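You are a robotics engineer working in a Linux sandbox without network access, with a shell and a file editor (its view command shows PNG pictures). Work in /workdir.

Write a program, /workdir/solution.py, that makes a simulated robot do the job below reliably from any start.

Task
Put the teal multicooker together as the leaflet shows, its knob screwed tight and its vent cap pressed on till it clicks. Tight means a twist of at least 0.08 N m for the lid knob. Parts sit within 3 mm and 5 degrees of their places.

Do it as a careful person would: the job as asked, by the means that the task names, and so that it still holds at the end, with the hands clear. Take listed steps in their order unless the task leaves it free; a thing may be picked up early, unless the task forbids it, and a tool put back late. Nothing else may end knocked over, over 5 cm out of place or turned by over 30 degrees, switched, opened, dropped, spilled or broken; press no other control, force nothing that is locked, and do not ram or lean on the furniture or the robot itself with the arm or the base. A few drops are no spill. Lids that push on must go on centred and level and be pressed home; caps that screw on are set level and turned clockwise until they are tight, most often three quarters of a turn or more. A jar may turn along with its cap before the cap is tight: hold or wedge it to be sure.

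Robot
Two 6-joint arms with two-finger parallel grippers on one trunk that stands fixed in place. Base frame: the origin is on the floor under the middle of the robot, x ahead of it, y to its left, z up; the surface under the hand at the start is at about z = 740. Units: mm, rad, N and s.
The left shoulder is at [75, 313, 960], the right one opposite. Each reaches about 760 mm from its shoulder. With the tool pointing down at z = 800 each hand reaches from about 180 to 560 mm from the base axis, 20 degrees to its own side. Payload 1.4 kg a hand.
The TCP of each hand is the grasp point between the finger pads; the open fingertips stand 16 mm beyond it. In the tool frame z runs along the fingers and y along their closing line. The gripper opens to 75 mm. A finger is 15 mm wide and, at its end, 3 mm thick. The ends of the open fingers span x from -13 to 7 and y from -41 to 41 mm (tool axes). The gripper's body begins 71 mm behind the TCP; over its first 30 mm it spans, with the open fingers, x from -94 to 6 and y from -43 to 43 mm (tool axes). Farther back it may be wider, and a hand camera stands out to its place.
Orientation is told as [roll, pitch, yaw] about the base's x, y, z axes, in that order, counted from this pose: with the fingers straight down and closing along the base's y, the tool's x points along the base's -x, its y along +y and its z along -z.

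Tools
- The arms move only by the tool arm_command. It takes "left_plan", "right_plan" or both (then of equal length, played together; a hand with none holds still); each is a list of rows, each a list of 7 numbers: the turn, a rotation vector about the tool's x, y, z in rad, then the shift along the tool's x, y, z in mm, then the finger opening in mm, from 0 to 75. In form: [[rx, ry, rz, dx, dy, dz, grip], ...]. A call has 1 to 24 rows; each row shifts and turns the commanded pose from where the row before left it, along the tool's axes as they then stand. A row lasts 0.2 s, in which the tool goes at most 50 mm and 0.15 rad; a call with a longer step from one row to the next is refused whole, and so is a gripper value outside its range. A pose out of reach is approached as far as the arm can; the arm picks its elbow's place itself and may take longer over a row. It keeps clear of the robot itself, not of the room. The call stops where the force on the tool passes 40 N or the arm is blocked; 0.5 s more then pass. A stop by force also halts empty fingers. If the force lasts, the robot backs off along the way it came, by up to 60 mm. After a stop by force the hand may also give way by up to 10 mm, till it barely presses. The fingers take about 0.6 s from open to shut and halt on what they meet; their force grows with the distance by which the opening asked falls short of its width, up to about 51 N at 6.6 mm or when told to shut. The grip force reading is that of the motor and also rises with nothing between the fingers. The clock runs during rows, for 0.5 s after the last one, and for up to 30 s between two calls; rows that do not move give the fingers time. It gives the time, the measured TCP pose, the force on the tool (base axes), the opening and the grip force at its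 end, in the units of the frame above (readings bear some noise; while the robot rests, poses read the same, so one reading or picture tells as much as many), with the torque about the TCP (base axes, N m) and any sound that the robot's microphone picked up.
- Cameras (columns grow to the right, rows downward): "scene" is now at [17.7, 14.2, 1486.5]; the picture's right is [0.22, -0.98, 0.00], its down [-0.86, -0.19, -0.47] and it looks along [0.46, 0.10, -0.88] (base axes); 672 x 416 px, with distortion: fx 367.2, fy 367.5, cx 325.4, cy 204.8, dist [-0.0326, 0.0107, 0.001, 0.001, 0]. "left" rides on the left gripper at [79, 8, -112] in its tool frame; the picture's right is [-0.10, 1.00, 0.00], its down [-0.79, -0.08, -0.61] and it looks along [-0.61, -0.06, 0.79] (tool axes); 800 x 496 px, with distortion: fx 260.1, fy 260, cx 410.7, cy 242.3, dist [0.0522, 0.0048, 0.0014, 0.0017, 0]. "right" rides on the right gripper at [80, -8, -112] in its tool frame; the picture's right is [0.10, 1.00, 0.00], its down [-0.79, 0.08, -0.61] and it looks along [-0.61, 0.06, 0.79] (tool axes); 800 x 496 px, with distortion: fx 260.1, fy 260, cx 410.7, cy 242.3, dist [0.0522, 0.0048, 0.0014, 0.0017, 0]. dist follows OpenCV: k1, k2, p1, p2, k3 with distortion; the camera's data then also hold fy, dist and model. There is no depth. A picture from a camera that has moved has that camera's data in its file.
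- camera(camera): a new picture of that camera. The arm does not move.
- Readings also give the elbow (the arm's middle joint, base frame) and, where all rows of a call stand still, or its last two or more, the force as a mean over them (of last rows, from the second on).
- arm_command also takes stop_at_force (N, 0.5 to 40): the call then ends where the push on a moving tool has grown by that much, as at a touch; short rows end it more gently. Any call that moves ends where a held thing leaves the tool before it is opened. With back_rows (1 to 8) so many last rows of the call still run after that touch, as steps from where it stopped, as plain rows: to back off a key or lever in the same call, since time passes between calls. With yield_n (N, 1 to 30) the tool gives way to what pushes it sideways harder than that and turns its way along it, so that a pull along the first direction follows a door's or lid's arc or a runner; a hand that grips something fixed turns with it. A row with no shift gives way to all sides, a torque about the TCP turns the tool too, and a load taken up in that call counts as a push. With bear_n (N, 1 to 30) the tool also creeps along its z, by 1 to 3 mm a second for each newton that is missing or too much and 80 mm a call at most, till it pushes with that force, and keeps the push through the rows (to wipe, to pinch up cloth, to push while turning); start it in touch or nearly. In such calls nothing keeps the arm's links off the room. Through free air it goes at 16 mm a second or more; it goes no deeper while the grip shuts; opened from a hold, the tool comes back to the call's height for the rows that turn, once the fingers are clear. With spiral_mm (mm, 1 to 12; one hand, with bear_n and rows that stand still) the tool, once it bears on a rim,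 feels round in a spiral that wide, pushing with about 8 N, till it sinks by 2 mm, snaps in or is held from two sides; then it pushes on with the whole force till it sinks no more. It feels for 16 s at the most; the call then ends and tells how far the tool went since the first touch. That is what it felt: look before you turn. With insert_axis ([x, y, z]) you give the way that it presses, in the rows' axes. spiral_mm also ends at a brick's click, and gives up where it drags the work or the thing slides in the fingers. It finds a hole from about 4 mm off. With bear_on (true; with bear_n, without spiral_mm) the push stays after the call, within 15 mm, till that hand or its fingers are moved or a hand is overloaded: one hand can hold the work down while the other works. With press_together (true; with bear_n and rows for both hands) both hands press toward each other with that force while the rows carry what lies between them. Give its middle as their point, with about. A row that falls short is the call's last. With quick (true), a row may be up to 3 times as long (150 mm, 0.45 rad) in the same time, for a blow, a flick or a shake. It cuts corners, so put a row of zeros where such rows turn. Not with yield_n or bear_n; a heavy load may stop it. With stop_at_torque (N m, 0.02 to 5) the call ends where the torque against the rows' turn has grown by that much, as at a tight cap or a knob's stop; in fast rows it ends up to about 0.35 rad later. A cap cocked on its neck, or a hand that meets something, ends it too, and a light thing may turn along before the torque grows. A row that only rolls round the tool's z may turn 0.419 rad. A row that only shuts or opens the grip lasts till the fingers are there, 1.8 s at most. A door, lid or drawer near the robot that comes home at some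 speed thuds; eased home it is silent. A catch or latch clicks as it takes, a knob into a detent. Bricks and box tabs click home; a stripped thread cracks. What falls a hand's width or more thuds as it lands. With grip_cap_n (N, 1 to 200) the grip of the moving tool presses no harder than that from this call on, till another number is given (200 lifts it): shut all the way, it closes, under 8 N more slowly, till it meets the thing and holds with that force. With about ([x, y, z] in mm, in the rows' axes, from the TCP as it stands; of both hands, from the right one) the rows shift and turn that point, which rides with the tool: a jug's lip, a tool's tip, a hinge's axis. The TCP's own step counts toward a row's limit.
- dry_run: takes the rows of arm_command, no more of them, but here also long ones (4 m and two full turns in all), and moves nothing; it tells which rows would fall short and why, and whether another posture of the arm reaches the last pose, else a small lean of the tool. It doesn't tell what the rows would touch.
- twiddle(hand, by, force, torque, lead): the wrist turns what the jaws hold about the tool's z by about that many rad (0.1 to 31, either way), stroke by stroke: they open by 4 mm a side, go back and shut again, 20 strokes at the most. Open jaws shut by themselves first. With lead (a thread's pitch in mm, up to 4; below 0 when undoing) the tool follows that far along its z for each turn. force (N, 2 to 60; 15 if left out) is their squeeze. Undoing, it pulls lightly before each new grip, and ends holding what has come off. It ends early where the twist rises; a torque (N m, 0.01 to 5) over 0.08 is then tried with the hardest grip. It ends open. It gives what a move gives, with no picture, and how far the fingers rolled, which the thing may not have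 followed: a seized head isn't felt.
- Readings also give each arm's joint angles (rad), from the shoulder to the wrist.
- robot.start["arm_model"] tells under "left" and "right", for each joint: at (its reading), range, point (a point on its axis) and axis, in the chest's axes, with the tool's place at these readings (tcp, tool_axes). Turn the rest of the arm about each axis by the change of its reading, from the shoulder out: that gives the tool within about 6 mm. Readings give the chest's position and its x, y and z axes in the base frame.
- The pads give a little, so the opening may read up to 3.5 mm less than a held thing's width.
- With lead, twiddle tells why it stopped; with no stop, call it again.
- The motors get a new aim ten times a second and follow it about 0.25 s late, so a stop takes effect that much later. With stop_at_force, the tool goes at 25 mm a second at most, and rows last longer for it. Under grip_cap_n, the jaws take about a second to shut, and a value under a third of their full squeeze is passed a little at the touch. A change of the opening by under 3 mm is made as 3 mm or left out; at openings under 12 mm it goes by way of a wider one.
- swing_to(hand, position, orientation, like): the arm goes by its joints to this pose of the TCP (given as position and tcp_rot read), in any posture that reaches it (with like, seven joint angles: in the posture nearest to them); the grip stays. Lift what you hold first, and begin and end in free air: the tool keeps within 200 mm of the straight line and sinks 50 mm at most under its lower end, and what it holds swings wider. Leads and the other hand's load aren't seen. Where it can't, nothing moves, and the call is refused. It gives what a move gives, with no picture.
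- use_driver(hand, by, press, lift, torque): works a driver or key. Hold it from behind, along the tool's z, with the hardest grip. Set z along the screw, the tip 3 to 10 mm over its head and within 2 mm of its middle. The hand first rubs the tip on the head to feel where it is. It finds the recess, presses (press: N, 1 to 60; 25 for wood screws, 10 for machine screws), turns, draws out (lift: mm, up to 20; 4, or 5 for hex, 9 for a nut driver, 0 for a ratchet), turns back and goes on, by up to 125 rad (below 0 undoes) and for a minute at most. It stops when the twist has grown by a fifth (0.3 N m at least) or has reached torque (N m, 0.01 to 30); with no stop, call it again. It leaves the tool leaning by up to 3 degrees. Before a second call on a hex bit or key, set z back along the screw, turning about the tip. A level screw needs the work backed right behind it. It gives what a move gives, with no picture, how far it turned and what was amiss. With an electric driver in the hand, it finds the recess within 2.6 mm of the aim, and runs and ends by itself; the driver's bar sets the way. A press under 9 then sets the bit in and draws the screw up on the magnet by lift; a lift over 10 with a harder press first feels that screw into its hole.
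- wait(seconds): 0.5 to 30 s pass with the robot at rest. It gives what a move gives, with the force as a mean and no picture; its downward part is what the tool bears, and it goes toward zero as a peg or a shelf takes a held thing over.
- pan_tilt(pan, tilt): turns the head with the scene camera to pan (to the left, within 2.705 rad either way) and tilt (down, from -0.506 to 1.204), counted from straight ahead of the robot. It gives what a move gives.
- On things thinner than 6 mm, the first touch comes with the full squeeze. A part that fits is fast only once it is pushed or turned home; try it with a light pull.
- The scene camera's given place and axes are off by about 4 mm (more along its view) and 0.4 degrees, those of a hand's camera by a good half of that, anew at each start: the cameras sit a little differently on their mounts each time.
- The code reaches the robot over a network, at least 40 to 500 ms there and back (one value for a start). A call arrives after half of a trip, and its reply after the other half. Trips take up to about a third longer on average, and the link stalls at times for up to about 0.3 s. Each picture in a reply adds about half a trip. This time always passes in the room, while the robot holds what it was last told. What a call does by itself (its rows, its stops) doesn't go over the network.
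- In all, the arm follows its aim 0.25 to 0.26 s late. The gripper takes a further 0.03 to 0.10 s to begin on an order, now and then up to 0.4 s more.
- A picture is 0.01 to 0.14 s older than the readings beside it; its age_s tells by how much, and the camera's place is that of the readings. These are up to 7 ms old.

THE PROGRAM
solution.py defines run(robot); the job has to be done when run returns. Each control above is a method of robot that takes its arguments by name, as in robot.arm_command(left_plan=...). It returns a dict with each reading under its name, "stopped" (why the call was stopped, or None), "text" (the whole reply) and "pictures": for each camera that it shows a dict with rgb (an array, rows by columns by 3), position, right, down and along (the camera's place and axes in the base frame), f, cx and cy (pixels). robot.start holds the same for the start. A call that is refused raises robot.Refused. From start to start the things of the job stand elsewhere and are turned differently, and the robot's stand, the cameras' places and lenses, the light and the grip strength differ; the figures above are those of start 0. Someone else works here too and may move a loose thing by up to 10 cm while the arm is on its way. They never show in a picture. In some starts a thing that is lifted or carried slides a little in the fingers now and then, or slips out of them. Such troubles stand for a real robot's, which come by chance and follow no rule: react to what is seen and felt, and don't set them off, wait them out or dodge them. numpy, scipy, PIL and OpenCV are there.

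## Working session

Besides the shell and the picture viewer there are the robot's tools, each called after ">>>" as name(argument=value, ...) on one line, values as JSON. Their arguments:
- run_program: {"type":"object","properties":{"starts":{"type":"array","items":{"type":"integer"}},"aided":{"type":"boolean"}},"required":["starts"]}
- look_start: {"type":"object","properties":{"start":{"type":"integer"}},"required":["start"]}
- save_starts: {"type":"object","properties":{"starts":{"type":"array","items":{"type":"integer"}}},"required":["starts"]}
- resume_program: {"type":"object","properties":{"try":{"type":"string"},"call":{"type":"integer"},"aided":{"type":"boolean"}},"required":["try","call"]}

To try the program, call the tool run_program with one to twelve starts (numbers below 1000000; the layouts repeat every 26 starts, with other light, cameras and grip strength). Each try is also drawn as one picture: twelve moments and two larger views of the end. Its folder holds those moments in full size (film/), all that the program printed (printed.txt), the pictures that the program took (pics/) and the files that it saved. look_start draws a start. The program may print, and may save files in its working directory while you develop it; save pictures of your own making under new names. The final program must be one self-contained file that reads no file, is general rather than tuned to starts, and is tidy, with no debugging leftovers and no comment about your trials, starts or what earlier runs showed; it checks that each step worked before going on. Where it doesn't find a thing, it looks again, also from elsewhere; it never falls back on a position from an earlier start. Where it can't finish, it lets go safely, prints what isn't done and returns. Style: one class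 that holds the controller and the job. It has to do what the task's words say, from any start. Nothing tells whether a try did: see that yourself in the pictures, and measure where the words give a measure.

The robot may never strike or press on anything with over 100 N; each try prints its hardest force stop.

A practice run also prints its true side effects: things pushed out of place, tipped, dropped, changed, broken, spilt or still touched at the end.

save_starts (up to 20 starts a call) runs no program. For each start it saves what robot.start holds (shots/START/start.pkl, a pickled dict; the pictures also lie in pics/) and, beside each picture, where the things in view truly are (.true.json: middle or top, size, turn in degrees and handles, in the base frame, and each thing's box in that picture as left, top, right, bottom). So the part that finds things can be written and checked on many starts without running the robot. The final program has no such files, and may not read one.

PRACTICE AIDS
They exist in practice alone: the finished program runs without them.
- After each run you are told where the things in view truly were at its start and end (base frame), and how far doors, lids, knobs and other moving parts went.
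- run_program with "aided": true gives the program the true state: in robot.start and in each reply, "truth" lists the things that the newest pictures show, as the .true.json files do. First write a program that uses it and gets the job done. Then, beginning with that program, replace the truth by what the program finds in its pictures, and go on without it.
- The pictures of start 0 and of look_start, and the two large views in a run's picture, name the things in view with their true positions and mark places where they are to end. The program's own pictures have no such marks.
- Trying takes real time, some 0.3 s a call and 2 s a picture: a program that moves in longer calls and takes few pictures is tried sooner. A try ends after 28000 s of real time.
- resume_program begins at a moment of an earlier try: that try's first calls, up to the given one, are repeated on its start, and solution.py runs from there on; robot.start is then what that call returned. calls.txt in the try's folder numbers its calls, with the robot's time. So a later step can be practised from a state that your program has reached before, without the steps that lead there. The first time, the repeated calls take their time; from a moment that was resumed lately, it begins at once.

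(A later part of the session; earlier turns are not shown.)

```bash
cd /workdir; sed -n 301,600p src/b_see.py; cat src/c_find.py
```

```text
        colours = self.sample(rgb, pixels)[bare]
        gains = self.gains.get(view.camera, np.ones(3))
        warmth = self.warmth(colours * gains)
        if len(colours) > 40 and (np.percentile(warmth, 80) > 0.15 or view.camera not in self.gains):
            wood = colours[np.abs(warmth - np.percentile(warmth, 80)) < 0.035]
            gains = self.gains[view.camera] = COLOURS[WOOD] / np.maximum(np.median(wood, 0), 20)
        return gains.astype(np.float32)

    def cast(self, view, rays, bodies=None):
        """Depth and colour of what the camera should see along rays given in the base frame."""
        eye, rays = self.eye_of(view)[:3, 3], rays / norm(rays)[:, None]
        if bodies is None:
            bodies = [(part.shape, self.place_of(part)) for part in self.known_parts()]
        if view.arm:
            bodies = bodies + [(FINGER, self.finger_pose(view.arm, side)) for side in (-1, 1)]
        depth, colour = np.full(len(rays), np.inf), np.full(len(rays), WOOD)
        for shape, pose in bodies:
            back = invert(pose)
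            reach, paint = first_hit(shape, carry(back, [eye])[0], rays @ back[:3, :3].T)
            depth, colour = np.minimum(depth, reach), np.where(reach < depth, paint, colour)
        return depth, colour

    def finger_pose(self, arm, side):
        return self.tool(arm) @ frame((0, side * arm.gap / 2, 0), np.diag([1, side, 1]))

    # ------------------------------------------------ fitting parts to edges

    def edges_of(self, view, part, pose):
        """The part's edges that the camera sees at this pose, with the change of colour to expect at each."""
        eye = self.eye_of(view)
        relative = invert(eye) @ pose
        scale = norm(carry(relative, [part.shape.middle])[0]) / view.focal[0]
        points, directions = outline_points(part.shape, invert(relative)[:3, 3], max(3.5 * scale, 1.5))
        inside = self.sample(view.open, self.pixels(view, carry(relative, points))) > 0.9
        points, directions = points[inside], directions[inside]
        rays = carry(pose, points) - eye[:3, 3]
        across = np.cross(directions @ pose[:3, :3].T, rays)
        across *= (norm(rays) / np.maximum(norm(across), 1e-9) / view.focal[0])[:, None]
        bodies = [(other.shape, pose if other is part else self.place_of(other)) for other in self.known_parts()]
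        if part.pose is None:
            bodies += [(part.shape, pose)] + [(rider.shape, pose @ place) for rider, place in part.riders]
        fan = np.vstack([rays + step * across for step in (-1.8, -0.3, 0.3, 1.8)])
        depth, colour = (a.reshape(4, -1) for a in self.cast(view, fan, bodies))
        behind = depth[1:3] - norm(rays)
        keep = (behind.max(0) > -1.2) & (behind.min(0) < 0.6 + 2 * scale) & (colour != ROBOT).all(0)
        keep &= (colour[0] == colour[1]) & (colour[2] == colour[3])
        keep &= (behind.min(0) > -8) | (behind.max(0) > 1e3)
        keep &= (colour[1] != colour[2]) | (behind.max(0) > 4 + 4 * scale)
        return self.expect(points[keep], directions[keep], colour[1, keep], colour[2, keep])

    def expect(self, points, directions, before, after):
        """Dark or strongly coloured stuff gives an edge a known sign; elsewhere brightness may go either way."""
        sides = np.array([before, after])
        dark = np.isin(sides, (BLACK, SHADE, ROBOT)).any(0) & (before != after)
        vivid = np.isin(sides, (TEAL, RED)).any(0) & (before != after)
        wooden = (sides == WOOD).any(0)
        change = self.opponents(COLOURS[after] - COLOURS[before])
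        change[:, 0] *= np.where(dark, 1, 0.2)
        change *= ((dark | vivid | wooden) / np.maximum(norm(change), 1e-6))[:, None]
        return SimpleNamespace(points=points, directions=directions, change=change,
                               either=np.where(dark | vivid, 0, np.where(wooden, 0.4, 0.7)),
                               trust=np.where(dark | vivid | wooden, 1.0, np.where(before == after, 0.4, 0.7)))

    def projected(self, view, edges, relative):
        """The edges' pixels, their normals, and how the pixels move with a twist of the part."""
        pixels = self.pixels(view, carry(relative, edges.points))
        moves = [np.eye(3)[k] for k in range(3)] + [np.cross(np.eye(3)[k], edges.points) for k in range(3)]
        slope = np.stack([(self.pixels(view, carry(relative, edges.points + 1e-4 * move)) - pixels) / 1e-4
                          for move in moves], -1)
        along = np.einsum("nij,nj->ni", slope[..., :3], edges.directions)
        return pixels, along[:, ::-1] * [1, -1] / np.maximum(norm(along), 1e-9)[:, None], slope

    def evidence(self, view, edges, pixels, normals, level=0):
        """How strongly the picture shows each edge at its row of pixels."""
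        right, down = (self.sample(image, pixels) for image in view.slopes[level])
        nx, ny = normals.T[:, :, None, None]
        across, along = right * nx + down * ny, right * ny - down * nx
        change, either = edges.change[:, None], edges.either[:, None]
        signed = (across * change).sum(-1) - 0.5 * np.abs((along * change).sum(-1))
        return np.maximum(signed, either * np.maximum(np.abs(across[..., 0]) - 0.5 * np.abs(along[..., 0]), 0))

    def nearest_edges(self, view, edges, pixels, normals, window):
        """The distance along its normal to each edge in the picture, and how sure that is."""
        steps = np.arange(-window - 1, window + 1.01, 0.5)
        profile = self.evidence(view, edges, pixels[:, None] + steps[:, None] * normals[:, None], normals)
        inner = profile[:, 2:-2]
        peaks = (inner >= profile[:, 1:-3]) & (inner > profile[:, 3:-1])
        merit = peaks * inner / (inner + 6) * np.exp(-0.5 * (steps[2:-2] / (0.6 * window)) ** 2)
        best, each = merit.argmax(1) + 2, np.arange(len(pixels))
        low, top, high = (profile[each, best + k] for k in (-2, 0, 2))
        offset = steps[best] + np.clip(0.5 * (low - high) / np.minimum(low - 2 * top + high, -1e-6), -0.5, 0.5)
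        return offset, (merit.max(1) > 0) * top ** 2 / (top ** 2 + 2.5 ** 2)

    def rough_fit(self, view, edges, relative, cover):
        """Searches the likely twists of the part for the one that lays its edges best on the picture."""
        pixels, normals, slope = self.projected(view, edges, relative)
        values, vectors = np.linalg.eigh(cover)
        root = vectors * np.sqrt(np.maximum(values, 0))
        spread = np.sqrt(np.square(np.einsum("ni,nij->nj", normals, slope) @ root).sum(1).mean())
        if spread < 1.0:
            return np.zeros(6)
        some = self.random.permutation(len(pixels))[:110]
        edges = SimpleNamespace(**{key: value[some] for key, value in vars(edges).items()})
        draws = 1.3 * self.random.standard_normal((int(np.clip(60 * spread ** 2, 300, 5000)), 6))
        for level, width in ((1, 3.0), (1, 1.5), (0, 0.8), (0, 0)):
            tried = pixels[some, None] + np.einsum("nij,kj->nki", slope[some] @ root, draws)
            strength = self.evidence(view, edges, tried, normals[some], level)
            merit = edges.trust @ (strength / (strength + 4)) / edges.trust.sum() - 0.004 * np.square(draws).sum(1)
            best = draws[np.argsort(-merit)[:8]]
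            draws = np.vstack([best, np.repeat(best, 40, 0) + self.random.standard_normal((320, 6)) * min(width / spread, 0.7)])
        return root @ best[0]

    def fine_fit(self, view, edges, relative, cover, change, windows):
        """Pulls the edges onto those of the picture: the twist, what the picture tells, and the share found."""
        for window in windows:
            pixels, normals, slope = self.projected(view, edges, relative @ twist(change))
            offset, sure = self.nearest_edges(view, edges, pixels, normals, window)
            slope = np.einsum("ni,nij->nj", normals, slope)
            wanted, miss = offset + slope @ change, offset
            for _ in range(3):
                weight = edges.trust * sure / (1 + (miss / (0.3 * window)) ** 2) ** 2 / 0.8 ** 2
                information, pull = slope.T @ (slope * weight[:, None]), slope.T @ (weight * wanted)
                change = cover @ np.linalg.solve(np.eye(6) + information @ cover, pull)
                miss = wanted - slope @ change
        found = (edges.trust * sure * (np.abs(miss) < 1.1)).sum()
        return SimpleNamespace(change=change, information=information, pull=pull, share=found / edges.trust.sum(),
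                               support=found - 0.5 * edges.trust.sum())

    MODEL_NOISE = np.diag([0.3, 0.3, 0.3, 0.003, 0.003, 0.004]) ** 2

    def model_noise(self, view, part, pose):
        """How far a fit may be off however well the edges agree: more from afar, and in a small part's distance."""
        sight = carry(invert(pose), [self.eye_of(view)[:3, 3]])[0] - part.shape.middle
        distance = np.r_[sight, 0, 0, 0] * 0.25 / part.shape.size
        return self.MODEL_NOISE * max(1.0, norm(sight) / 180) ** 2 + np.outer(distance, distance)

    def slope_in_view(self, view, part):
        """How the part's pose as the camera sees it changes with the filter's rows."""
        rows = view.arm.rows if view.arm else np.arange(48, 54)
        if part.holder is view.arm and view.arm:
            rows = rows[12:18]
        elif part.holder:
            rows = np.r_[rows, part.holder.rows]
        slope = self.slope_of(lambda: invert(self.eye_of(view)) @ self.place_of(part), rows)
        slope[:, part.rows] = np.eye(6)
        return slope

    def fit(self, view, part, pose, cover):
        """Fits the part's edges near a pose; None where too little of it is in sight."""
        relative, edges = invert(self.eye_of(view)) @ pose, self.edges_of(view, part, pose)
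        if edges.trust.sum() < 8:
            return None
        fit = SimpleNamespace(change=self.rough_fit(view, edges, relative, cover))
        wide = norm(relative[:3, 3]) < 4 * part.shape.size and np.trace(cover[:3, :3]) > 50
        for windows in ((8, 6, 4.5), (3.5, 2.5), (2, 2))[0 if wide else 1:]:
            edges = self.edges_of(view, part, pose @ twist(fit.change))
            if edges.trust.sum() < 8:
                return None
            fit = self.fine_fit(view, edges, relative, cover, fit.change, windows)
        fit.pose = pose @ twist(fit.change)
        if fit.change @ np.linalg.solve(cover, fit.change) > 45:
            fit.share = min(fit.share, 0.4)
        return fit

    def cover_in_view(self, view, part):
        slope = self.slope_in_view(view, part)
        return slope, slope @ self.cover @ slope.T + self.model_noise(view, part, self.place_of(part))

    def best_fit(self, view, part, cover, tries):
        """The best of a few fits near the part's estimate."""
        best = self.fit(view, part, self.place_of(part), cover)
        for _ in range(tries - 1):
            if best and best.share < 0.72:
                other = self.fit(view, part, self.place_of(part), cover)
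                best = other if other and other.share > best.share else best
        return best

    def measure(self, view, part, wanted=False):
        """Fits the part near its estimate and keeps a good fit; a wanted part may also have made a sudden move.

        Returns the share of its edges that were found, or None if it is out of sight.
        """
        slope, cover = self.cover_in_view(view, part)
        fit = self.best_fit(view, part, cover, 3 if wanted else 1)
        if wanted and fit and fit.share < 0.75:
            sinking = np.r_[self.place_of(part)[2, :3], 0, 0, 0] * 9.0 * bool(part.holder)
            jump = 15 ** 2 * self.slack_of(part) + np.outer(sinking, sinking)
            far = self.best_fit(view, part, cover + jump, 2)
            if far and far.share > max(part.enough + 0.05, fit.share + 0.12):
                self.allow(part, jump)
                fit = far
        if fit and fit.share >= (part.enough if wanted else 0.65):
            self.update(slope, fit.information, fit.pull, self.model_noise(view, part, fit.pose))
        return fit and fit.share

    def measure_yaw(self, view, part):
        """Scores every turn that the part may have, and keeps the one that the picture clearly bears out."""
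        scores, yaws = self.vent_scores(view, part) if part.name == "lid" else self.outline_scores(view, part)
        yaw = wrap(yaws[scores.argmax()], part.period)
        if scores.max() > scores[np.abs(wrap(yaws - yaw, part.period)) > 25 * DEG].max(initial=0) + 1:
            self.reframe(part, upright((0, 0, 0), yaw))
            self.loosen(part, 0.5, yaw=(2 if part.shape is SHAPES["lid"] else 8) * DEG)
            view.shares[part.name] = self.measure(view, part, wanted=True)
            part.aimed = (view.shares[part.name] or 0) >= part.enough

    def reframe(self, part, pose):
        """Moves the part's estimate, with its uncertainty, to a pose told in its own frame."""
        part.pose, change = part.pose @ pose, adjoint(invert(pose))
        self.cover[part.rows, :] = change @ self.cover[part.rows, :]
        self.cover[:, part.rows] = self.cover[:, part.rows] @ change.T

    def vent_scores(self, view, lid):
        """For each turn of the lid, how well the vent's red cap or dark mouth shows where it would be."""
        yaws, around = np.arange(360) * DEG, np.arange(8) * 45 * DEG
        eye, places = self.eye_of(view), self.place_of(lid) @ upright((0, 0, 0), yaws)
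        capped = self.parts["cap"].merged
        top, radii = (35.0, (4.0, 8.0)) if capped else (VENT_TOP, (1.2, 3.5))
        spots = [(VENT_X + out + r * np.cos(angle), r * np.sin(angle), top)
                 for out in (-1.6, -0.8, 0, 0.8, 1.6) for r in radii for angle in around]
        rgb = self.sample(view.rgb, self.pixels(view, carry(invert(eye) @ places, spots))).reshape(360, -1, 2, 8, 3)
        if capped:
            redness = (rgb[..., 0] - rgb[..., 1]) / (rgb[..., 0] + rgb[..., 1] + 30)
            return 3 * np.clip((redness - 0.15) / 0.15, 0, 1).mean((1, 2, 3)), yaws
        mouth, lip = np.moveaxis(rgb.mean(-1), 2, 0)
        contrast = np.sort((lip - mouth) / (lip + mouth + 20), -1)[..., :2].mean(-1).max(1)
        rays = carry(places, [(VENT_X, 0, VENT_TOP)])[:, 0] - eye[:3, 3]
        return contrast / 0.07 * (self.cast(view, rays)[0] > norm(rays) - 6), yaws

    def outline_scores(self, view, part):
        """For each turn of the part, how many of its edges the picture shows."""
        self.loosen(part, 2.0)
        cover = self.cover_in_view(view, part)[1]
        cover[5, :] = cover[:, 5] = 0
        cover[5, 5] = (8 * DEG) ** 2
        pose, found = self.place_of(part), [(0.0, 0.0)]
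        for yaw in np.arange(0, part.period - 1e-6, (180 if part.name == "cooker" else 15) * DEG):
            axes = np.kron(np.eye(2), turn(yaw * UP))
            fit = self.fit(view, part, pose @ upright((0, 0, 0), yaw), axes.T @ cover @ axes)
            if fit:
                found.append((fit.support / 2.5, yaw + fit.change[5]))
        return np.array(found).T

    def measure_fingers(self, view):
        """Finds how the hand camera sits on the hand from the edges of the fingers."""
        arm = view.arm
        lines = np.array([(np.array(line) + [0, arm.gap / 2, 0]) * [1, side, 1] for side in (-1, 1) for line in FINGER_EDGES])
        ways = np.repeat(lines[:, 1] - lines[:, 0], 12, 0)
        points = np.repeat(lines[:, 0], 12, 0) + np.tile(np.linspace(0, 1, 12), 4)[:, None] * ways
        finger_first = np.repeat([False, True, True, False], 12)
        edges = self.expect(points, ways / norm(ways)[:, None], *np.where([finger_first, ~finger_first], ROBOT, STEEL))
        relative = invert(self.eye_of(view)) @ self.tool(arm)
        slope = self.slope_of(lambda: invert(self.eye_of(view)) @ self.tool(arm), arm.rows[12:18])
        cover = slope @ self.cover @ slope.T
        change = self.rough_fit(view, edges, relative, cover)
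        fit = self.fine_fit(view, edges, relative, cover, change, (3, 2, 2))
        if fit.share > 0.75:
            self.update(slope, fit.information, fit.pull, 2 * self.MODEL_NOISE)
        return fit.share

    def slack_of(self, part):
        """The spread of the small moves that the part makes unnoticed: in the hand it sinks and swings."""
        if not part.holder:
            shift = 0.1 if part.seated else 0.35
            return np.diag([shift, shift, 0, 0, 0, 0.004 * bool(part.period)]) ** 2
        tool = invert(part.pose)
        pads, angle = carry(tool, [PAD])[0], 0.3 * DEG * (part.shape.size / 70) ** 2
        moves = [np.r_[np.cross(pads, axis), axis] * angle for axis in tool[:3, :3].T]
        moves = np.vstack([moves, np.diag([0.08, 0.08, 0.35, 0, 0, 0])]) * [1, 1, 1, 1, 1, bool(part.period)]
        return moves.T @ moves

    def measure_all(self, view, wanted=()):
        """Measures the wanted parts and those that are well in sight, the large and near ones first."""
        back, shares = invert(self.eye_of(view)), {}
        middles = {part.name: carry(back @ self.place_of(part), [part.shape.middle]) for part in self.known_parts()}
        sizes = {name: self.parts[name].shape.size / norm(middle[0]) for name, middle in middles.items()}
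        for name in sorted(sizes, key=sizes.get, reverse=True):
            part, in_sight = self.parts[name], self.sample(view.open, self.pixels(view, middles[name]))[0] > 0.9
            if name in wanted or not part.holder and (not view.arm or in_sight and sizes[name] > 0.04):
                self.allow(part, self.slack_of(part) * (1 if part.holder or part.seated else 0.2))
                shares[name] = self.measure(view, part, name in wanted)
        return shares

    # ------------------------------------------------------- finding parts

    CELL = 2.5
    PLAN = np.stack(np.meshgrid(np.arange(100, 1000, CELL), np.arange(-800, 850, CELL), [TABLE_Z], indexing="ij"),
                    -1)[:, :, 0]

    def plan_view(self, view):
        """The picture laid on the table's plane: for each colour, from -1 (not it) to 1 (it), 0 where hidden."""
        pixels = self.pixels(view, carry(invert(self.eye_of(view)), self.PLAN))
        rgb = self.sample(cv2.GaussianBlur(view.rgb, (0, 0), 0.6), pixels)
        light, warm = rgb.mean(-1), self.warmth(rgb)
        teal = (rgb[..., 1] - rgb[..., 0]) / (rgb[..., 1] + rgb[..., 0] + 30)

        def above(value, level, width):
            return np.clip((value - level) / width, -1, 1)

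        plain = np.minimum(above(-warm, -0.185, 0.04), above(-teal, -0.08, 0.04))
        maps = {WOOD: np.minimum.reduce([above(warm, 0.185, 0.04), above(teal, -0.25, 0.05), above(light, 60, 20)]),
                TEAL: above(teal, 0.06, 0.06), RED: above(-teal, 0.25, 0.1),
                BLACK: np.minimum(above(-light, -85, 25), above(-np.abs(teal), -0.2, 0.05)),
                WHITE: np.minimum(plain, above(light, 85, 25)), STEEL: np.minimum(plain, above(light, 85, 25)),
                GREY: np.minimum.reduce([plain, above(light, 40, 15), above(-light, -140, 30)]),
                SHADE: np.minimum(plain, above(-light, -160, 30)), "seen": 1.0}
        seen = self.sample(view.open, pixels)
        return {colour: (value * seen).astype(np.float32) for colour, value in maps.items()}

    def find_table(self, maps):
        """The table's front and side edges, where the wood ends."""
        xs, ys = self.PLAN[:, 0, 0], self.PLAN[0, :, 1]

        def steps(profile):
            return np.convolve(profile, np.r_[np.ones(8), 0, -np.ones(8)], "same")

        wood = np.maximum(maps[WOOD], 0)
        front = xs[np.where((xs > 170) & (xs < 420), steps(wood[:, np.abs(ys - 50) < 400].mean(1)), -np.inf).argmax()]
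        across = steps(wood[(xs > front) & (xs < front + 400)].mean(0))
        width = np.subtract.outer(ys, ys)
        pairs = np.where((np.abs(width - TABLE_WIDTH) < 25) & (np.abs(ys + 500) < 150), -np.subtract.outer(across, across), -np.inf)
        left, right = ys[list(np.unravel_index(pairs.argmax(), pairs.shape))]
        return SimpleNamespace(front=front, right=right, left=left)

    def clear_known(self, view, maps):
        """The maps without what the known parts cover, and without the background around the table."""
        seen = self.cast(view, self.PLAN.reshape(-1, 3) - self.eye_of(view)[:3, 3])[1].reshape(self.PLAN.shape[:2])
        free = cv2.erode((seen == WOOD).astype(np.float32), np.ones((3, 3)))
        x, y, table = self.PLAN[..., 0], self.PLAN[..., 1], self.bounds
        top = (x > table.front) & (x < table.front + 430) & (y > table.right) & (y < table.left)
        return {colour: np.where(top | (colour == "seen"), value, 0 if colour == WOOD else np.minimum(value, 0.3)) * free
                for colour, value in maps.items()}

    def match(self, view, maps, shape, pose, reach):
        """Slides the part's outline over the maps around a pose. Returns the best score, up to 1, and its pose."""
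        eye, origin = self.eye_of(view)[:3, 3], self.PLAN[0, 0, :2]
        corners = carry(pose, shape.corners)
        if corners[:, 2].max() > eye[2] - 40:
            return -1.0, pose
        shadow = eye[:2] + (corners[:, :2] - eye[:2]) * ((eye[2] - TABLE_Z) / (eye[2] - corners[:, 2:]))
        steps, size = int(reach / self.CELL), np.array(self.PLAN.shape[:2])
        low = np.clip(((shadow.min(0) - origin) / self.CELL).astype(int) - 5, steps, size - steps)
        high = np.clip(((shadow.max(0) - origin) / self.CELL).astype(int) + 7, steps, size - steps)
        if (high - low).min() < 8:
            return -1.0, pose
        patch = self.PLAN[low[0]:high[0], low[1]:high[1]]
        rays = (patch.reshape(-1, 3) - eye) @ pose[:3, :3]
        depth, colour = first_hit(shape, carry(invert(pose), [eye])[0], rays / norm(rays)[:, None])
        body, colour = np.isfinite(depth).reshape(patch.shape[:2]), colour.reshape(patch.shape[:2])
        if not body.any():
            return -1.0, pose
        rim = (cv2.dilate(body.astype(np.uint8), np.ones((9, 9))) > 0) & ~body
        paints = np.unique(colour[body])
        weights = {paint: body & (colour == paint) for paint in paints}
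        total = sum(np.sqrt(weight.sum()) for weight in weights.values())
        weights = {paint: 0.7 * weight / np.sqrt(weight.sum()) / total for paint, weight in weights.items()}
        weights[WOOD] = 0.3 * rim / max(rim.sum(), 1)
        window = np.s_[low[0] - steps:high[0] + steps, low[1] - steps:high[1] + steps]
        scores = sum(cv2.matchTemplate(maps[paint][window], weight.astype(np.float32), cv2.TM_CCORR)
                     for paint, weight in weights.items())
        scores /= np.maximum(cv2.matchTemplate(maps["seen"][window], sum(weights.values()).astype(np.float32), cv2.TM_CCORR), 0.65)
        scale = self.CELL * (eye[2] - corners[:, 2].mean()) / (eye[2] - TABLE_Z)
        moves = (np.stack(np.indices(scores.shape), -1) - steps) * scale
        x, y, table = pose[0, 3] + moves[..., 0], pose[1, 3] + moves[..., 1], self.bounds
        scores[(x < table.front) | (x > table.front + 450) | (y < table.right) | (y > table.left)] = -1
        best = np.unravel_index(scores.argmax(), scores.shape)
        return float(scores[best]), shifted(pose, (*moves[best], 0))

    def search(self, view, maps, part):
        """The poses on the table where the part may stand, the best first."""
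        table, step = self.bounds, 130 if view.arm is None else 70
        cells = itertools.product(np.arange(table.front + step / 2, table.front + 460, step),
                                  np.arange(table.right + step / 2, table.left + step / 2, step), [TABLE_Z])
        rough_yaws = np.arange(0, 360, 30) * DEG if part.lying else (0, 90 * DEG) if part.name == "paddle" else (0,)
        rough = sorted((self.match(view, maps, part.shape, upright(cell, yaw), 0.65 * step)
                        for cell in cells for yaw in rough_yaws), key=lambda found: -found[0])
        places = []
        for score, pose in rough:
            if score > max(0.05, rough[0][0] - 0.3) and all(norm(pose[:3, 3] - p) > 25 for p in places):
                places.append(pose[:3, 3])
        yaws = np.arange(0, part.period, 15 * DEG) if part.period and part.name != "lid" else [0.0]
        if part.riders:
            yaws = yaw_of(part.last) + np.arange(-4, 5) * 15 * DEG
        found = [max((self.match(view, maps, part.shape, upright(place, yaw), 15) for yaw in yaws),
                     key=lambda found: found[0]) for place in places[:3]]
        return sorted(found, key=lambda found: -found[0])

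    def sightings(self, view, maps, part):
        """The fits of the part on the table that its colours and edges bear out; a dropped one may have fallen over."""
        found = []
        for lying in (False, True)[:1 + (part.dropped and part.name in LYING)]:
            self.set_stance(part, lying)
            cover = np.diag([5, 5, 0, 0, 0, 8 * DEG * bool(part.period)]) ** 2 + self.MODEL_NOISE
            for score, pose in [] if found else self.search(view, maps, part):
                fit = score > part.enough - 0.25 and self.fit(view, part, pose, cover)
                if fit and fit.share > part.enough and score + fit.share > part.enough + 0.5:
                    found.append((score + fit.share, part, lying, fit))
        return found

    def find_parts(self, view):
        """Looks for the parts whose places aren't known: the large ones first, and of those the surest."""
        maps = self.plan_view(view)
        if self.bounds is None:
            self.bounds = self.find_table(maps)
        for small in (False, True, True):
            missing = [part for part in self.missing() if (part.name in LYING) == small]
            free = self.clear_known(view, maps) if missing else None
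            found = [entry for part in missing for entry in self.sightings(view, free, part)]
            for _, part, lying, fit in sorted(found, key=lambda entry: -entry[0]):
                if part.pose is None:
                    self.set_stance(part, lying)
                    if not self.overlaps(part, fit.pose):
                        self.adopt(view, part, fit)
        for part in self.missing():
            if part.last is not None and part.name in SEATS and self.parts[SEATS[part.name].under].pose is not None:
                self.find_on_seat(view, part)

    def find_on_seat(self, view, part):
        """Looks whether a part that was lost has come to lie on its seat, or askew above it."""
        self.set_stance(part, False)
        seat, place = SEATS[part.name], self.seat_of(part)
        cover = np.diag([6, 6, 7, 7 * DEG, 7 * DEG, 15 * DEG * (part.name in ("cup", "paddle"))]) ** 2 + self.MODEL_NOISE
        fits = [self.fit(view, part, upright(place[:3, 3] + rise * UP, yaw_of(part.last)), cover)
                for rise in np.arange(0, seat.entry + 12, 6)]
        fit = max((fit for fit in fits if fit and fit.share > 0.7), key=lambda fit: fit.support, default=None)
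        if fit and norm((part.last - place)[:2, 3]) < 100:
            self.put(part, fit.pose, 3.0, tilt=2 * DEG, yaw=5 * DEG, rise=3.0)
            part.aimed, part.proud = not part.period, seat.proud
            part.seated = tilt_of(fit.pose) < 5 * DEG and fit.pose[2, 3] - place[2, 3] < seat.proud + 4
            if part.seated:
                self.rest(part)

    def overlaps(self, part, pose):
        """Whether the part could not stand there because of a part that is known."""
        def girth(shape):
            return np.abs(shape.corners[shape.corners[:, 2] < 25, 1]).max()

        return any(norm(other.pose[:2, 3] - pose[:2, 3]) < girth(part.shape) + girth(other.shape) - 8
                   for other in self.known_parts() if not other.holder and other is not part)

    def adopt(self, view, part, fit):
        """Takes a fit of a part that stands on the table as its new estimate."""
        pose = upright((*fit.pose[:2, 3], TABLE_Z), yaw_of(fit.pose))
        for rider, place in part.riders:
            self.put(rider, pose @ place, 1.0, tilt=0.2 * DEG, yaw=2 * DEG, rise=0.3)
        self.put(part, pose, 30.0, yaw=10 * DEG * (part.name != "lid"))
        part.aimed, part.riders = not part.period or bool(part.riders), []
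        self.update(self.slope_in_view(view, part), fit.information, fit.pull - fit.information @ fit.change,
                    self.model_noise(view, part, fit.pose))
```

```bash
cd /workdir; cat src/d_plan.py src/e_move.py
```

```text
    # ------------------------------------------------------------ planning

    # Balls (x, y, z, radius) that cover a finger, whose pad is at y = 0, and the rest of the hand.
    FINGER_BALLS = np.array(
        [(x, thick / 2, z, max(thick / 2, 2.5))
         for z, back, thick in ((13.5, -9, 4), (8, -13, 5), (2, -17, 6), (-6, -23, 8), (-16, -32, 11),
                                (-28, -47, 17), (-43, -78, 24), (-58, -90, 26))
         for x in np.linspace(7 - max(thick / 2, 2.5), back + max(thick / 2, 2.5), 3 + (z < -20))])
    HAND_BALLS = np.array(
        [(x, y, -79, 18) for x in (-78, -43, -8) for y in (-30, 0, 30)]
        + [(-44, 0, z, 36) for z in (-110, -140, -170)]
        + [(x, 0, -125, 12) for x in (5, 30, 55)] + [(89, y, -123, 21) for y in (-12, 12)], float)
    TILTS = np.array([-40, -32, -24, -16, -8, 0, 8, 16, 24, 32, 40, 46, 51, 60]) * DEG

    def hand_balls(self, gap):
        finger = self.FINGER_BALLS + [0, gap / 2, 0, 0]
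        return np.vstack([finger, finger * [1, -1, 1, 1], self.HAND_BALLS])

    def balls_of(self, arm, joints, gap):
        """Middles and radii of balls that cover the hand, wrist and forearm at these joint readings."""
        links, hand = self.true_links(arm, joints), self.hand_balls(gap)
        groups = [(5, hand[:, :3], hand[:, 3]), (4, [(-35, 0, -5), (-62, 0, -5)], [38, 38]),
                  (2, np.outer(np.linspace(0, arm.lengths[1], 6), UP), [58, 48, 36, 32, 32, 42])]
        return (np.concatenate([carry(links[..., k, :, :], points) for k, points, _ in groups], -2),
                np.concatenate([radii for _, _, radii in groups]))

    def bodies_but(self, *parts):
        return [(part.shape, part.pose) for part in self.known_parts() if not part.holder and part not in parts]

    @staticmethod
    def gaps_to(bodies, balls, radii):
        """The least gap between each set of balls and the bodies, up to about 60 mm."""
        gaps, radii = np.full(balls.shape[:-1], 60.0), np.broadcast_to(radii, balls.shape[:-1])
        for shape, pose in bodies:
            local = carry(invert(pose), balls)
            near = (norm(local - shape.middle) - radii < shape.size + 60) & (local[..., 2] - radii < shape.height + 60)
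            gaps[near] = np.minimum(gaps[near], distance_to(shape, local[near]) - radii[near])
        return gaps.min(-1)

    def gaps_to_room(self, balls, radii):
        """The least gap to the wall, the counter, the leaflets behind the parts and the robot's own plate."""
        x, y, z = np.moveaxis(balls, -1, 0)
        table = self.bounds
        back = max([table.front + 412] + [pose[0, 3] + 35 for _, pose in self.bodies_but()])
        gaps = [y - table.right + 10, np.maximum(table.left + 25 - y, z - 935), np.maximum(table.left + 80 - y, z - 1200),
                np.maximum(back + 0.15 * (z - TABLE_Z) - x, z - 1020), np.maximum(x - 178, z - 913)]
        return (np.min(gaps, 0) - radii).min(-1)

    @staticmethod
    def strain(arm, joints):
        """The cost of a posture: high near a joint's end or a straight elbow, endless beyond."""
        margin = np.minimum(joints - arm.limits[:, 0], arm.limits[:, 1] - joints)
        margin[..., 2] = np.minimum(margin[..., 2], (joints[..., 2] - arm.zeros[2] - 0.2) / 2.5)
        with np.errstate(invalid="ignore"):
            return np.where(margin.min(-1) > 0.05, 4 * np.exp(-np.maximum(margin, 0) / 0.1).sum(-1), np.inf)

    def grasps_of(self, part):
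        """All ways to hold the part, as arrays over the hand's heading (24 steps) and the kind of hold. blindness is
        the cost of having the camera so steep over the part that it hardly sees the foot."""
        grips, sides, tilts = zip(*[(grip, side, tilt) for grip in part.grips
                                    for side in ((-1, 1) if grip.radius else (1,)) for tilt in self.TILTS])
        ahead = np.array([frame((0, side * grip.radius, grip.height), turn((0, -tilt, 0)) @ FINGERS_DOWN) @ frame(-PAD)
                          for grip, side, tilt in zip(grips, sides, tilts)])
        costs = np.array([[grip.cost if heading in grip.headings else np.inf for grip in grips]
                          for heading in range(0, 360, 15)])
        askew = np.array(tilts) / DEG - [grip.tilt for grip in grips]
        return SimpleNamespace(tools=upright((0, 0, 0), np.arange(24) * 15 * DEG)[:, None] @ ahead, grips=grips,
                               costs=costs + (askew / 22) ** 2, blindness=(np.minimum(askew + 10, 0) / 9) ** 2)

    def costs_at(self, arm, part, pose, rise, bodies, setting=False):
        """For each grasp, the cost of having the hand on the part at this pose and so much above it."""
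        grasps = self.grasps_of(part)
        joints = np.array([self.joints_to_reach(arm, shifted(pose, up * UP) @ grasps.tools) for up in (0, rise / 2, rise)])
        costs = self.strain(arm, joints).max(0) + np.resize(part.failures[arm.hand, setting], len(grasps.grips))
        costs += np.nan_to_num(0.25 * joints[0, ..., 5] ** 2 + 1.5 * (joints[0, ..., 4] - np.pi / 2) ** 2)
        gaps = np.array([grip.width + 8 if setting else grip.opening for grip in grasps.grips])
        for gap in np.unique(gaps):
            tried = np.isfinite(costs) & (gaps == gap)
            if tried.any():
                balls, radii = self.balls_of(arm, joints[:, tried], gap)
                things = self.gaps_to(bodies, balls, radii).min(0) - (0 if setting else 3)
                room = self.gaps_to_room(balls, radii).min(0)
                floor = (balls[..., 2] - radii - TABLE_Z).min((0, 2))
                blocked = (things < 0) | (floor < 0.5) | (room < -12)
                costs[tried] += np.where(blocked, np.inf, 4 * np.exp(-things / 5) + 4 * np.exp(-room / 10))
        if setting:
            costs += grasps.blindness
        else:
            sight = carry(pose @ grasps.tools[np.isfinite(costs)], np.linspace(arm.mount[:3, 3], PAD, 10)[:7])
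            costs[np.isfinite(costs)] += 3 * (self.gaps_to(bodies, sight, 0.0) < 8)
        return costs

    def costs_of_arms(self, *arguments, **options):
        return np.array([self.costs_at(arm, *arguments, **options) for arm in self.arms.values()])

    def best_move(self, part, taking, setting, turns, first_turn=0):
        """The cheapest arm, grasp and turn (in steps of 15 degrees) for a move between two tables of costs."""
        taking = np.roll(taking, -first_turn, 1) + self.grasps_of(part).costs
        total = np.array([taking + np.roll(setting, -steps, 1) for steps in turns])
        turn_index, hand, *grasp = np.unravel_index(total.argmin(), total.shape)
        return SimpleNamespace(cost=total.min(), arm=self.arms[HANDS[hand]], grasp=tuple(grasp),
                               part=part, yaw=turns[turn_index] * 15 * DEG, spot=None)

    @staticmethod
    def turns_of(part):
        return range(0, 24, round(part.period / (15 * DEG)) or 1)

    def seat_of(self, part):
        """Where the part belongs: on the part under it, and as near to the cooker's own axis as that allows."""
        under, cooker = (self.place_of(self.parts[name]) for name in (SEATS[part.name].under, "cooker"))
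        seat = carry(under, [SEATS[part.name].place])[0]
        if part.name in ("rack", "basket", "lid"):
            seat[:2] += np.clip((cooker[:2, 3] - seat[:2]) / 2, -0.5, 0.5)
        return upright(seat, yaw_of(cooker))

    def lift_of(self, part):
        """How far the part has to rise to come free."""
        place = self.place_of(part)[:3, 3]
        if part.name in SEATS and place[2] > TABLE_Z + 20 and self.parts[SEATS[part.name].under].pose is not None:
            return max(self.seat_of(part)[2, 3] + SEATS[part.name].entry - place[2], 0) + 18
        return 22.0

    @staticmethod
    def hover_of(part):
        """How far above its grasp the hand stops to look."""
        return part.shape.height - part.grips[0].height + 40

    def taking_costs(self, part):
        """The costs of taking the part where it is; of a held part, only the present grasp counts."""
        if not part.holder:
            return self.costs_of_arms(part, part.pose, max(self.hover_of(part), self.lift_of(part)), self.bodies_but(part))
        grasps = self.grasps_of(part)
        misfit = norm((part.pose @ grasps.tools - np.eye(4))[..., :3, :] * [50, 50, 50, 1]).sum(-1) + grasps.costs / 100
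        return np.array([np.where((misfit == misfit.min()) & (arm is part.holder), 0, np.inf) for arm in self.arms.values()])

    def crowding(self, part, places):
        """The cost of standing the part at each place: endless where it has no room on the table."""
        points = carry(places, part.shape.corners)
        gaps = np.minimum(self.gaps_to(self.bodies_but(part), points * [1, 1, 0] + (TABLE_Z + 10) * UP, 0.0),
                          self.gaps_to(self.bodies_but(part), points, 0.0))
        edge = points[..., part.shape.corners[:, 2] < 20, 0].min(-1) - self.bounds.front
        inside = np.array([self.overlaps(part, place) for place in places])
        return np.where((gaps > 12) & (edge > 10) & ~inside, 8 * np.exp(-gaps / 18) + 4 * np.exp(-np.abs(edge) / 15), np.inf)

    RELAY_COST, CAP_PUSH, KNOB_PUSH = 7.0, 34.0, 12.0

    def table_spots(self):
        return upright(list(itertools.product(self.bounds.front + np.arange(40, 300, 35), range(-420, 421, 35), [TABLE_Z])))

    def righting_costs(self, part):
        """Poses at which a part that lies could be stood up, and the costs of having the hand on it at each."""
        spots, chosen, shape = self.table_spots(), [], part.shape
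        crowding = self.crowding(part, spots)
        for arm, reach in itertools.product(self.arms.values(), (240, 320, 420, 500)):
            chosen.append((crowding + np.abs(norm(spots[:, :2, 3] - arm.base[:2]) - reach) / 10 + np.abs(spots[:, 1, 3]) / 200).argmin())
        poses = (spots[chosen, None] @ upright((0, 0, 0), np.arange(12) * 30 * DEG)).reshape(-1, 4, 4)
        costs = [self.costs_of_arms(part, pose @ invert(shape.pose), shape.inner.height + 20, self.bodies_but(part)) for pose in poses]
        return poses, np.array(costs) + np.repeat(crowding[chosen], 12)[:, None, None, None]

    def plan_relay(self, part, taking, seating):
        """The best move to a place on the table from where the part can be taken anew."""
        spots = self.table_spots()
        crowding, best = self.crowding(part, spots), SimpleNamespace(cost=np.inf)
        reaches = np.array([norm(spots[:, :2, 3] - arm.base[:2]) for arm in self.arms.values()])
        takers, seaters = (np.isfinite(table).any((1, 2)) for table in (taking, seating))
        far = sum(np.abs(reaches[able] - 340).min(0, initial=1e4) for able in (takers, seaters))
        tried = []
        for index in np.argsort(crowding + far / 40):
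            spot = spots[index]
            if len(tried) < 14 and np.isfinite(crowding[index]) and all(norm(spot[:2, 3] - t) > 60 for t in tried):
                tried.append(spot[:2, 3])
                there = self.costs_of_arms(part, spot, self.hover_of(part), self.bodies_but(part))
                for steps in range(round(part.period / (15 * DEG)) or 1):
                    move = self.best_move(part, taking, there, (np.array(self.turns_of(part)) + steps) % 24)
                    move.cost += self.best_move(part, there, seating, self.turns_of(part), steps).cost
                    move.cost, move.spot = move.cost + crowding[index] + self.RELAY_COST, spot
                    if move.cost < best.cost and np.isfinite(self.crowding(part, spot[None] @ upright((0, 0, 0), move.yaw))):
                        best = move
        return best

    def plan(self, part, direct=True):
        """The part's next move: to its seat or, where that is much easier, first to another place on the table."""
        taking = self.taking_costs(part)
        seating = self.righting_costs(part)[1].min(0) if part.lying else self.costs_of_arms(
            part, self.seat_of(part), SEATS[part.name].entry + 20, self.bodies_but(part), setting=True)
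        move = self.best_move(part, taking, seating + (0 if direct else np.inf), self.turns_of(part))
        if move.cost > seating.min() + 2 * self.RELAY_COST:
            move = min(move, self.plan_relay(part, taking, seating), key=lambda move: move.cost)
        if np.isfinite(move.cost):
            return move
        others = [other for other in self.known_parts() if other.name in SEATS and other is not part and not other.seated]
        for other in others if direct and not part.holder else ():
            costs = self.costs_of_arms(part, part.pose, self.hover_of(part), self.bodies_but(part, other))
            if np.isfinite(costs + self.grasps_of(part).costs).any() > np.isfinite(taking + self.grasps_of(part).costs).any():
                return self.plan(other, direct=False)
        raise Setback(f"there is no way to move the {part.name}")

    def plan_stroke(self, part, pose, bodies, turns):
        """The arm and grasp that turn the part best, where it is, by one of these turns (in steps of 15 degrees)."""
        costs, moves = self.costs_of_arms(part, pose, 25, bodies), []
        for steps in turns:
            swept = np.mean([np.roll(costs, -step, 1) for step in range(min(steps, 0), max(steps, 0) + 1)], 0)
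            moves.append(self.best_move(part, swept + 30 / max(abs(steps), 1), np.zeros_like(costs), [steps]))
        return min(moves, key=lambda move: move.cost)

    def plan_press(self, pose, bodies):
        """The arm and grasp that can best press the cap down at this pose."""
        cap = self.parts["cap"]
        costs = self.costs_of_arms(cap, pose, 25, bodies)
        for table, arm in zip(costs, self.arms.values()):
            joints = self.joints_to_reach(arm, pose @ self.grasps_of(cap).tools[np.isfinite(table)])
            table[np.isfinite(table)] += np.maximum(self.CAP_PUSH - self.hardest_push(arm, joints), 0) if len(joints) else 0
        return self.best_move(cap, costs, np.zeros_like(costs), [0])

    def ease_at(self, stand, takings):
        """The cost of pressing the cap and of putting the cup and the paddle into a cooker that stands so."""
        places = {"cooker": stand}
        for name, seat in SEATS.items():
            places[name] = places[seat.under] @ frame(seat.place)
        stack = [(SHAPES[name], places[name]) for name in ("cooker", "basket", "lid", "knob", "cap")]
        cost = 2 * self.plan_press(places["cap"], stack[:3]).cost
        for name, taking in takings.items():
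            part = self.parts[name]
            seating = self.costs_of_arms(part, places[name], SEATS[name].entry + 20, stack, setting=True)
            cost += min(self.best_move(part, taking, seating, self.turns_of(part)).cost,
                        (seating + self.grasps_of(part).costs).min() + 2 * self.RELAY_COST)
        return cost

    def plan_stand(self):
        """The move that brings the cooker to where the arms reach all its seats; None if it stands well."""
        cooker = self.parts["cooker"]
        takings = {name: self.taking_costs(self.parts[name]) for name in ("cup", "paddle")
                   if self.parts[name].pose is not None}
        taking, pose = self.taking_costs(cooker), self.place_of(cooker)

        def knob_cost(spot):
            return 2 * self.plan_stroke(self.parts["knob"], shifted(spot, KNOB_HEIGHT * UP), [], (-4, -6, -9)).cost

        best = SimpleNamespace(cost=np.inf if cooker.holder else knob_cost(pose) + self.ease_at(pose, takings) - 12, spot=None)
        for spot in self.free_spots(cooker, np.arange(24) * 15 * DEG):
            crowding, cost = self.crowding(cooker, spot @ upright((0, 0, 0), np.arange(24) * 15 * DEG)), knob_cost(spot)
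            there = self.costs_of_arms(cooker, spot, 22, self.bodies_but(cooker))
            for steps in range(self.random.integers(2), 24, 2):
                move = self.best_move(cooker, taking, there, [steps])
                move.cost, move.spot = move.cost / 2 + cost + crowding[steps], spot
                if move.cost < best.cost:
                    move.cost += self.ease_at(spot @ upright((0, 0, 0), move.yaw), takings)
                    best = min(best, move, key=lambda move: move.cost)
        return best

    def free_spots(self, cooker, yaws):
        """A few places, well within reach of both arms, where the cooker has room at one of these turns."""
        places = np.array(list(itertools.product(max(self.bounds.front + 105, 330) + np.arange(0, 161, 10),
                                                 range(-170, 171, 10), [TABLE_Z])))
        reach = np.min([norm((places - arm.base)[:, :2]) for arm in self.arms.values()], 0)
        found = []
        for place in places[np.argsort(np.maximum(reach, 350) + np.abs(places[:, 1]) / 8)]:
            if len(found) < 10 and all(norm(place - other) > 35 for other in found) and not self.overlaps(cooker, upright(place)):
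                found += [place] * bool(np.isfinite(self.crowding(cooker, upright(place, yaws))).any())
        return [upright(place) for place in found]

    def way_cost(self, arm, path, bodies):
        """The cost of a way through joint readings (length, nearness to things, the held part's tilt), the share of
        that which is risk, and by how much it cuts into the least room that it should keep."""
        joints = along(path, np.linspace(0, 1, 49))
        tools = self.true_links(arm, joints)[:, 5]
        lengths = norm(np.diff(tools[:, :3, 3], axis=0)) + 80 * norm(np.diff(joints, axis=0))
        balls, radii = self.balls_of(arm, joints, max(arm.gap, arm.opening))
        risk = 0.0
        if arm.held:
            places = tools @ arm.held.pose
            tilts = np.arccos(np.minimum(places[:, 2, 2], 1))
            risk += ((tilts.max() - max(tilts[0], tilts[-1])) / (15 * DEG)) ** 2
            balls = np.concatenate([balls, carry(places, arm.held.shape.corners[::2])], 1)
            radii = np.r_[radii, np.zeros(balls.shape[1] - len(radii))]
        gaps = np.array([self.gaps_to(bodies, balls, radii), self.gaps_to_room(balls, radii) + 10,
                         (balls[..., 2] - radii - TABLE_Z).min(1)])
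        cut = max(0, (np.minimum(gaps[:, [0, -1]].min(1), 15) - 2 - gaps.min(1)).max())
        risk += lengths @ np.exp((22 - gaps[:, 1:]) / 8).sum(0) / 30 + 20 * cut
        return SimpleNamespace(cost=lengths.sum() / 100 + risk, risk=risk, cut=cut, path=path)

    def route(self, arm, goal):
        """Joint waypoints to the goal, by way of a point over each end, that keep clear of everything."""
        bodies, ends = self.bodies_but(), np.array([arm.joints, goal])
        tools, offsets = self.true_links(arm, ends)[:, 5], np.zeros((2, 3))
        best = self.way_cost(arm, ends, bodies)
        for attempt in range(600):
            if best.risk < 0.3 + attempt / 40 and (attempt >= 25 or best.path is ends) or attempt > 200 and not best.cut:
                break
            wide = min(60 + attempt, 200)
            fresh = self.random.uniform([-wide, -wide, 0], [60, wide, 260], (2, 3)) * self.random.uniform(0, 1.2, (2, 1))
            changed = offsets + self.random.normal(0, [25, 25, 40], (2, 3))
            tried = np.where(self.random.random((2, 1)) < 0.3, offsets, changed if attempt % 2 else fresh)
            vias = self.joints_to_reach(arm, frame(tried) @ tools)
            vias[:, 3:] = np.clip(vias[:, 3:], arm.limits[3:, 0] + 0.1, arm.limits[3:, 1] - 0.1)
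            if np.isfinite(self.strain(arm, vias)).all():
                way = self.way_cost(arm, np.vstack([ends[0], vias, ends[1]]), bodies)
                if way.cost < best.cost:
                    best, offsets = way, tried
        if best.cut > 6:
            raise Setback(f"there is no clear way for the {arm.hand} arm")
        return best.path[1:]

    # -------------------------------------------------------------- moving
    # arm.aim is the command in joint angles. It runs ahead of the readings by what the arm's push
    # needs, and by a bias that is learnt from each free move's miss.

    STIFFNESS = np.array([80e3, 80e3, 80e3, 10e3, 10e3, 10e3])
    PARKED = np.array([0.0, -0.35, 1.25, 1.1, np.pi / 2, 0.0])

    def call(self, control, **arguments):
        try:
            reply = getattr(self.robot, control)(**arguments)
        except self.robot.Refused as refusal:
            raise Setback(f"the robot refused {control}: {refusal}") from refusal
        self.heard += reply.get("heard") or ""
        for arm in self.arms.values():
            self.take_readings(arm, reply)
        return reply

    def command(self, arm, aims):
        """Runs a row to each aim, and checks that the hand still has its part. False if they were cut short."""
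        steps = self.steps_between(arm, np.vstack([arm.aim, aims])).round(9)
        reply = self.call("arm_command", **{arm.hand + "_plan": [[*step, float(arm.opening)] for step in steps.tolist()]})
        arm.aim, complete = aims[-1], not reply["stopped"] and "out of reach" not in reply["text"]
        if not complete:
            arm.aim, arm.bias, arm.push = arm.joints, np.zeros(6), max(arm.push, 0.0)
        if arm.held and not arm.opening and arm.gap < 1.2:
            self.lose(arm)
        return complete

    def lose(self, arm):
        part, arm.push, arm.bias = arm.held, 0.0, np.zeros(6)
        self.hand_over(part, None)
        if part.seated:
            self.loosen(part, 2.0, tilt=2 * DEG, yaw=5 * DEG, rise=3.0)
        else:
            part.dropped = True
            self.forget(part)
        raise Setback(f"the {part.name} slipped out of the fingers")

    def send(self, arm, aims, pace):
        """Leads the command through joint angles, at about so many mm a row. False if it was cut short."""
        corners = np.vstack([arm.aim, aims])
        fine = along(corners, np.linspace(0, 1, 12 * len(corners) - 11))
        steps = self.steps_between(arm, fine)
        gone = np.r_[0, np.cumsum(np.maximum(norm(steps[:, 3:]), 330 * norm(steps[:, :3])) + 1e-9)]
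        time = np.linspace(0, 1, int(gone[-1] / pace) + 2)
        eased = time - 0.55 * np.sin(2 * np.pi * time) / (2 * np.pi)
        aims = along(fine, np.interp(eased * gone[-1], gone, np.linspace(0, 1, len(fine))))
        return all(self.command(arm, aims[first:first + 24]) for first in range(1, len(aims), 24))

    def steps_between(self, arm, joints):
        poses = self.links_at(arm, joints)[:, 5]
        steps = invert(poses[:-1]) @ poses[1:]
        return np.c_[turn_of(steps[:, :3, :3]), steps[:, :3, 3]]

    def working_point(self, arm):
        """The point of the tool's frame that has to be put exactly: the held part's foot, or the pads."""
        return arm.held.pose[:3, 3] if arm.held else PAD

    def give(self, arm, joints):
        """How far the joints give way to each newton that bears down on the working point."""
        nudged = joints[..., None, :] + 1e-3 * np.vstack([np.zeros(6), np.eye(6)])
        heights = carry(self.links_at(arm, nudged)[..., 5, :, :], [self.working_point(arm)])[..., 0, 2]
        return (heights[..., 1:] - heights[..., :1]) / 1e-3 / self.STIFFNESS

    def hardest_push(self, arm, joints):
        """The most that the arm can bear down with before its command is too far ahead of it."""
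        sag = self.links_at(arm, joints + self.give(arm, joints))[..., 5, :3, :] - self.links_at(arm, joints)[..., 5, :3, :]
        return np.minimum(105 / norm(sag[..., 3]), 0.48 / norm(norm(sag[..., :3])))

    def drive(self, arm, path, pace=28.0, learn=True):
        """Moves through joint readings, allowing for friction and load."""
        path = np.atleast_2d(path)
        if not np.isfinite(path).all():
            raise Setback("a pose is out of reach")
        aims = np.clip(path + arm.bias + arm.push * self.give(arm, path), arm.limits[:, 0] + 0.01, arm.limits[:, 1] - 0.01)
        arrived = self.send(arm, aims, pace)
        if arrived and learn:
            arm.bias = arm.bias + 0.6 * np.clip(path[-1] - arm.joints, -0.04, 0.04)
        return arrived

    def slide(self, arm, tool, pace=12.0, learn=True):
        """Moves the TCP straight to a true pose."""
        start = self.tool(arm)
        count = int(norm(tool[:3, 3] - start[:3, 3]) / 25 + norm(turn_of(start[:3, :3].T @ tool[:3, :3])) / 0.2) + 1
        poses = np.array([between(start, tool, (k + 1) / count) for k in range(count)])
        return self.drive(arm, self.joints_to_reach(arm, poses), pace, learn)

    def miss(self, arm, tool):
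        """How far the working point lies from where it would be with the TCP at this pose."""
        point = [self.working_point(arm)]
        return (carry(self.tool(arm), point) - carry(tool, point))[0]

    def settle(self, arm, tool, within, tries=6):
        """Corrects the pose till the working point is within so many mm sideways."""
        for attempt in range(tries):
            miss = self.miss(arm, tool)
            twisted = norm(turn_of(self.tool(arm)[:3, :3].T @ tool[:3, :3]))
            if norm(miss[:2]) < within * (1 + 0.1 * attempt) and abs(miss[2]) < 1.0 + within and twisted < 0.02:
                return
            if attempt >= 2 and norm(miss) > 12 or not self.slide(arm, tool):
                raise Setback(f"the {arm.hand} hand is held up")

    def travel(self, arm, joints):
        """Moves through free air to these joint readings, with the other arm out of the way."""
        if not np.isfinite(joints).all():
            raise Setback("a pose is out of reach")
        for other in self.arms.values():
            if other is not arm:
                self.park(other)
        arrived = self.drive(arm, self.route(arm, joints), 20.0 if arm.held else 28.0)
        if not arrived or norm(self.miss(arm, self.true_links(arm, joints)[5])) > 30:
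            raise Setback(f"the {arm.hand} arm was stopped on its way")

    def park(self, arm):
        """Lifts the arm out of the way and out of the scene camera's sight."""
        if np.abs(arm.joints - self.PARKED).max() > 0.1:
            self.drive(arm, self.route(arm, self.PARKED) if self.bounds else self.PARKED)

    def set_fingers(self, arm, opening):
        arm.opening = opening
        self.command(arm, [arm.aim] * 2)

    def look(self, camera, *wanted):
        """Takes a picture and measures the parts in it. view.shares tells how well each was seen."""
        view = self.make_view(camera, self.robot.camera(camera=camera)["pictures"][camera])
        if view.arm and not view.arm.held and np.trace(self.cover[np.ix_(*[view.arm.rows[12:15]] * 2)]) > 1.5:
            self.measure_fingers(view)
        view.shares = self.measure_all(view, {part.name for part in wanted})
        for part in {part.name: part for part in wanted}.values():
            if not part.aimed and not part.holder and view.shares[part.name]:
                self.measure_yaw(view, part)
        return view
```

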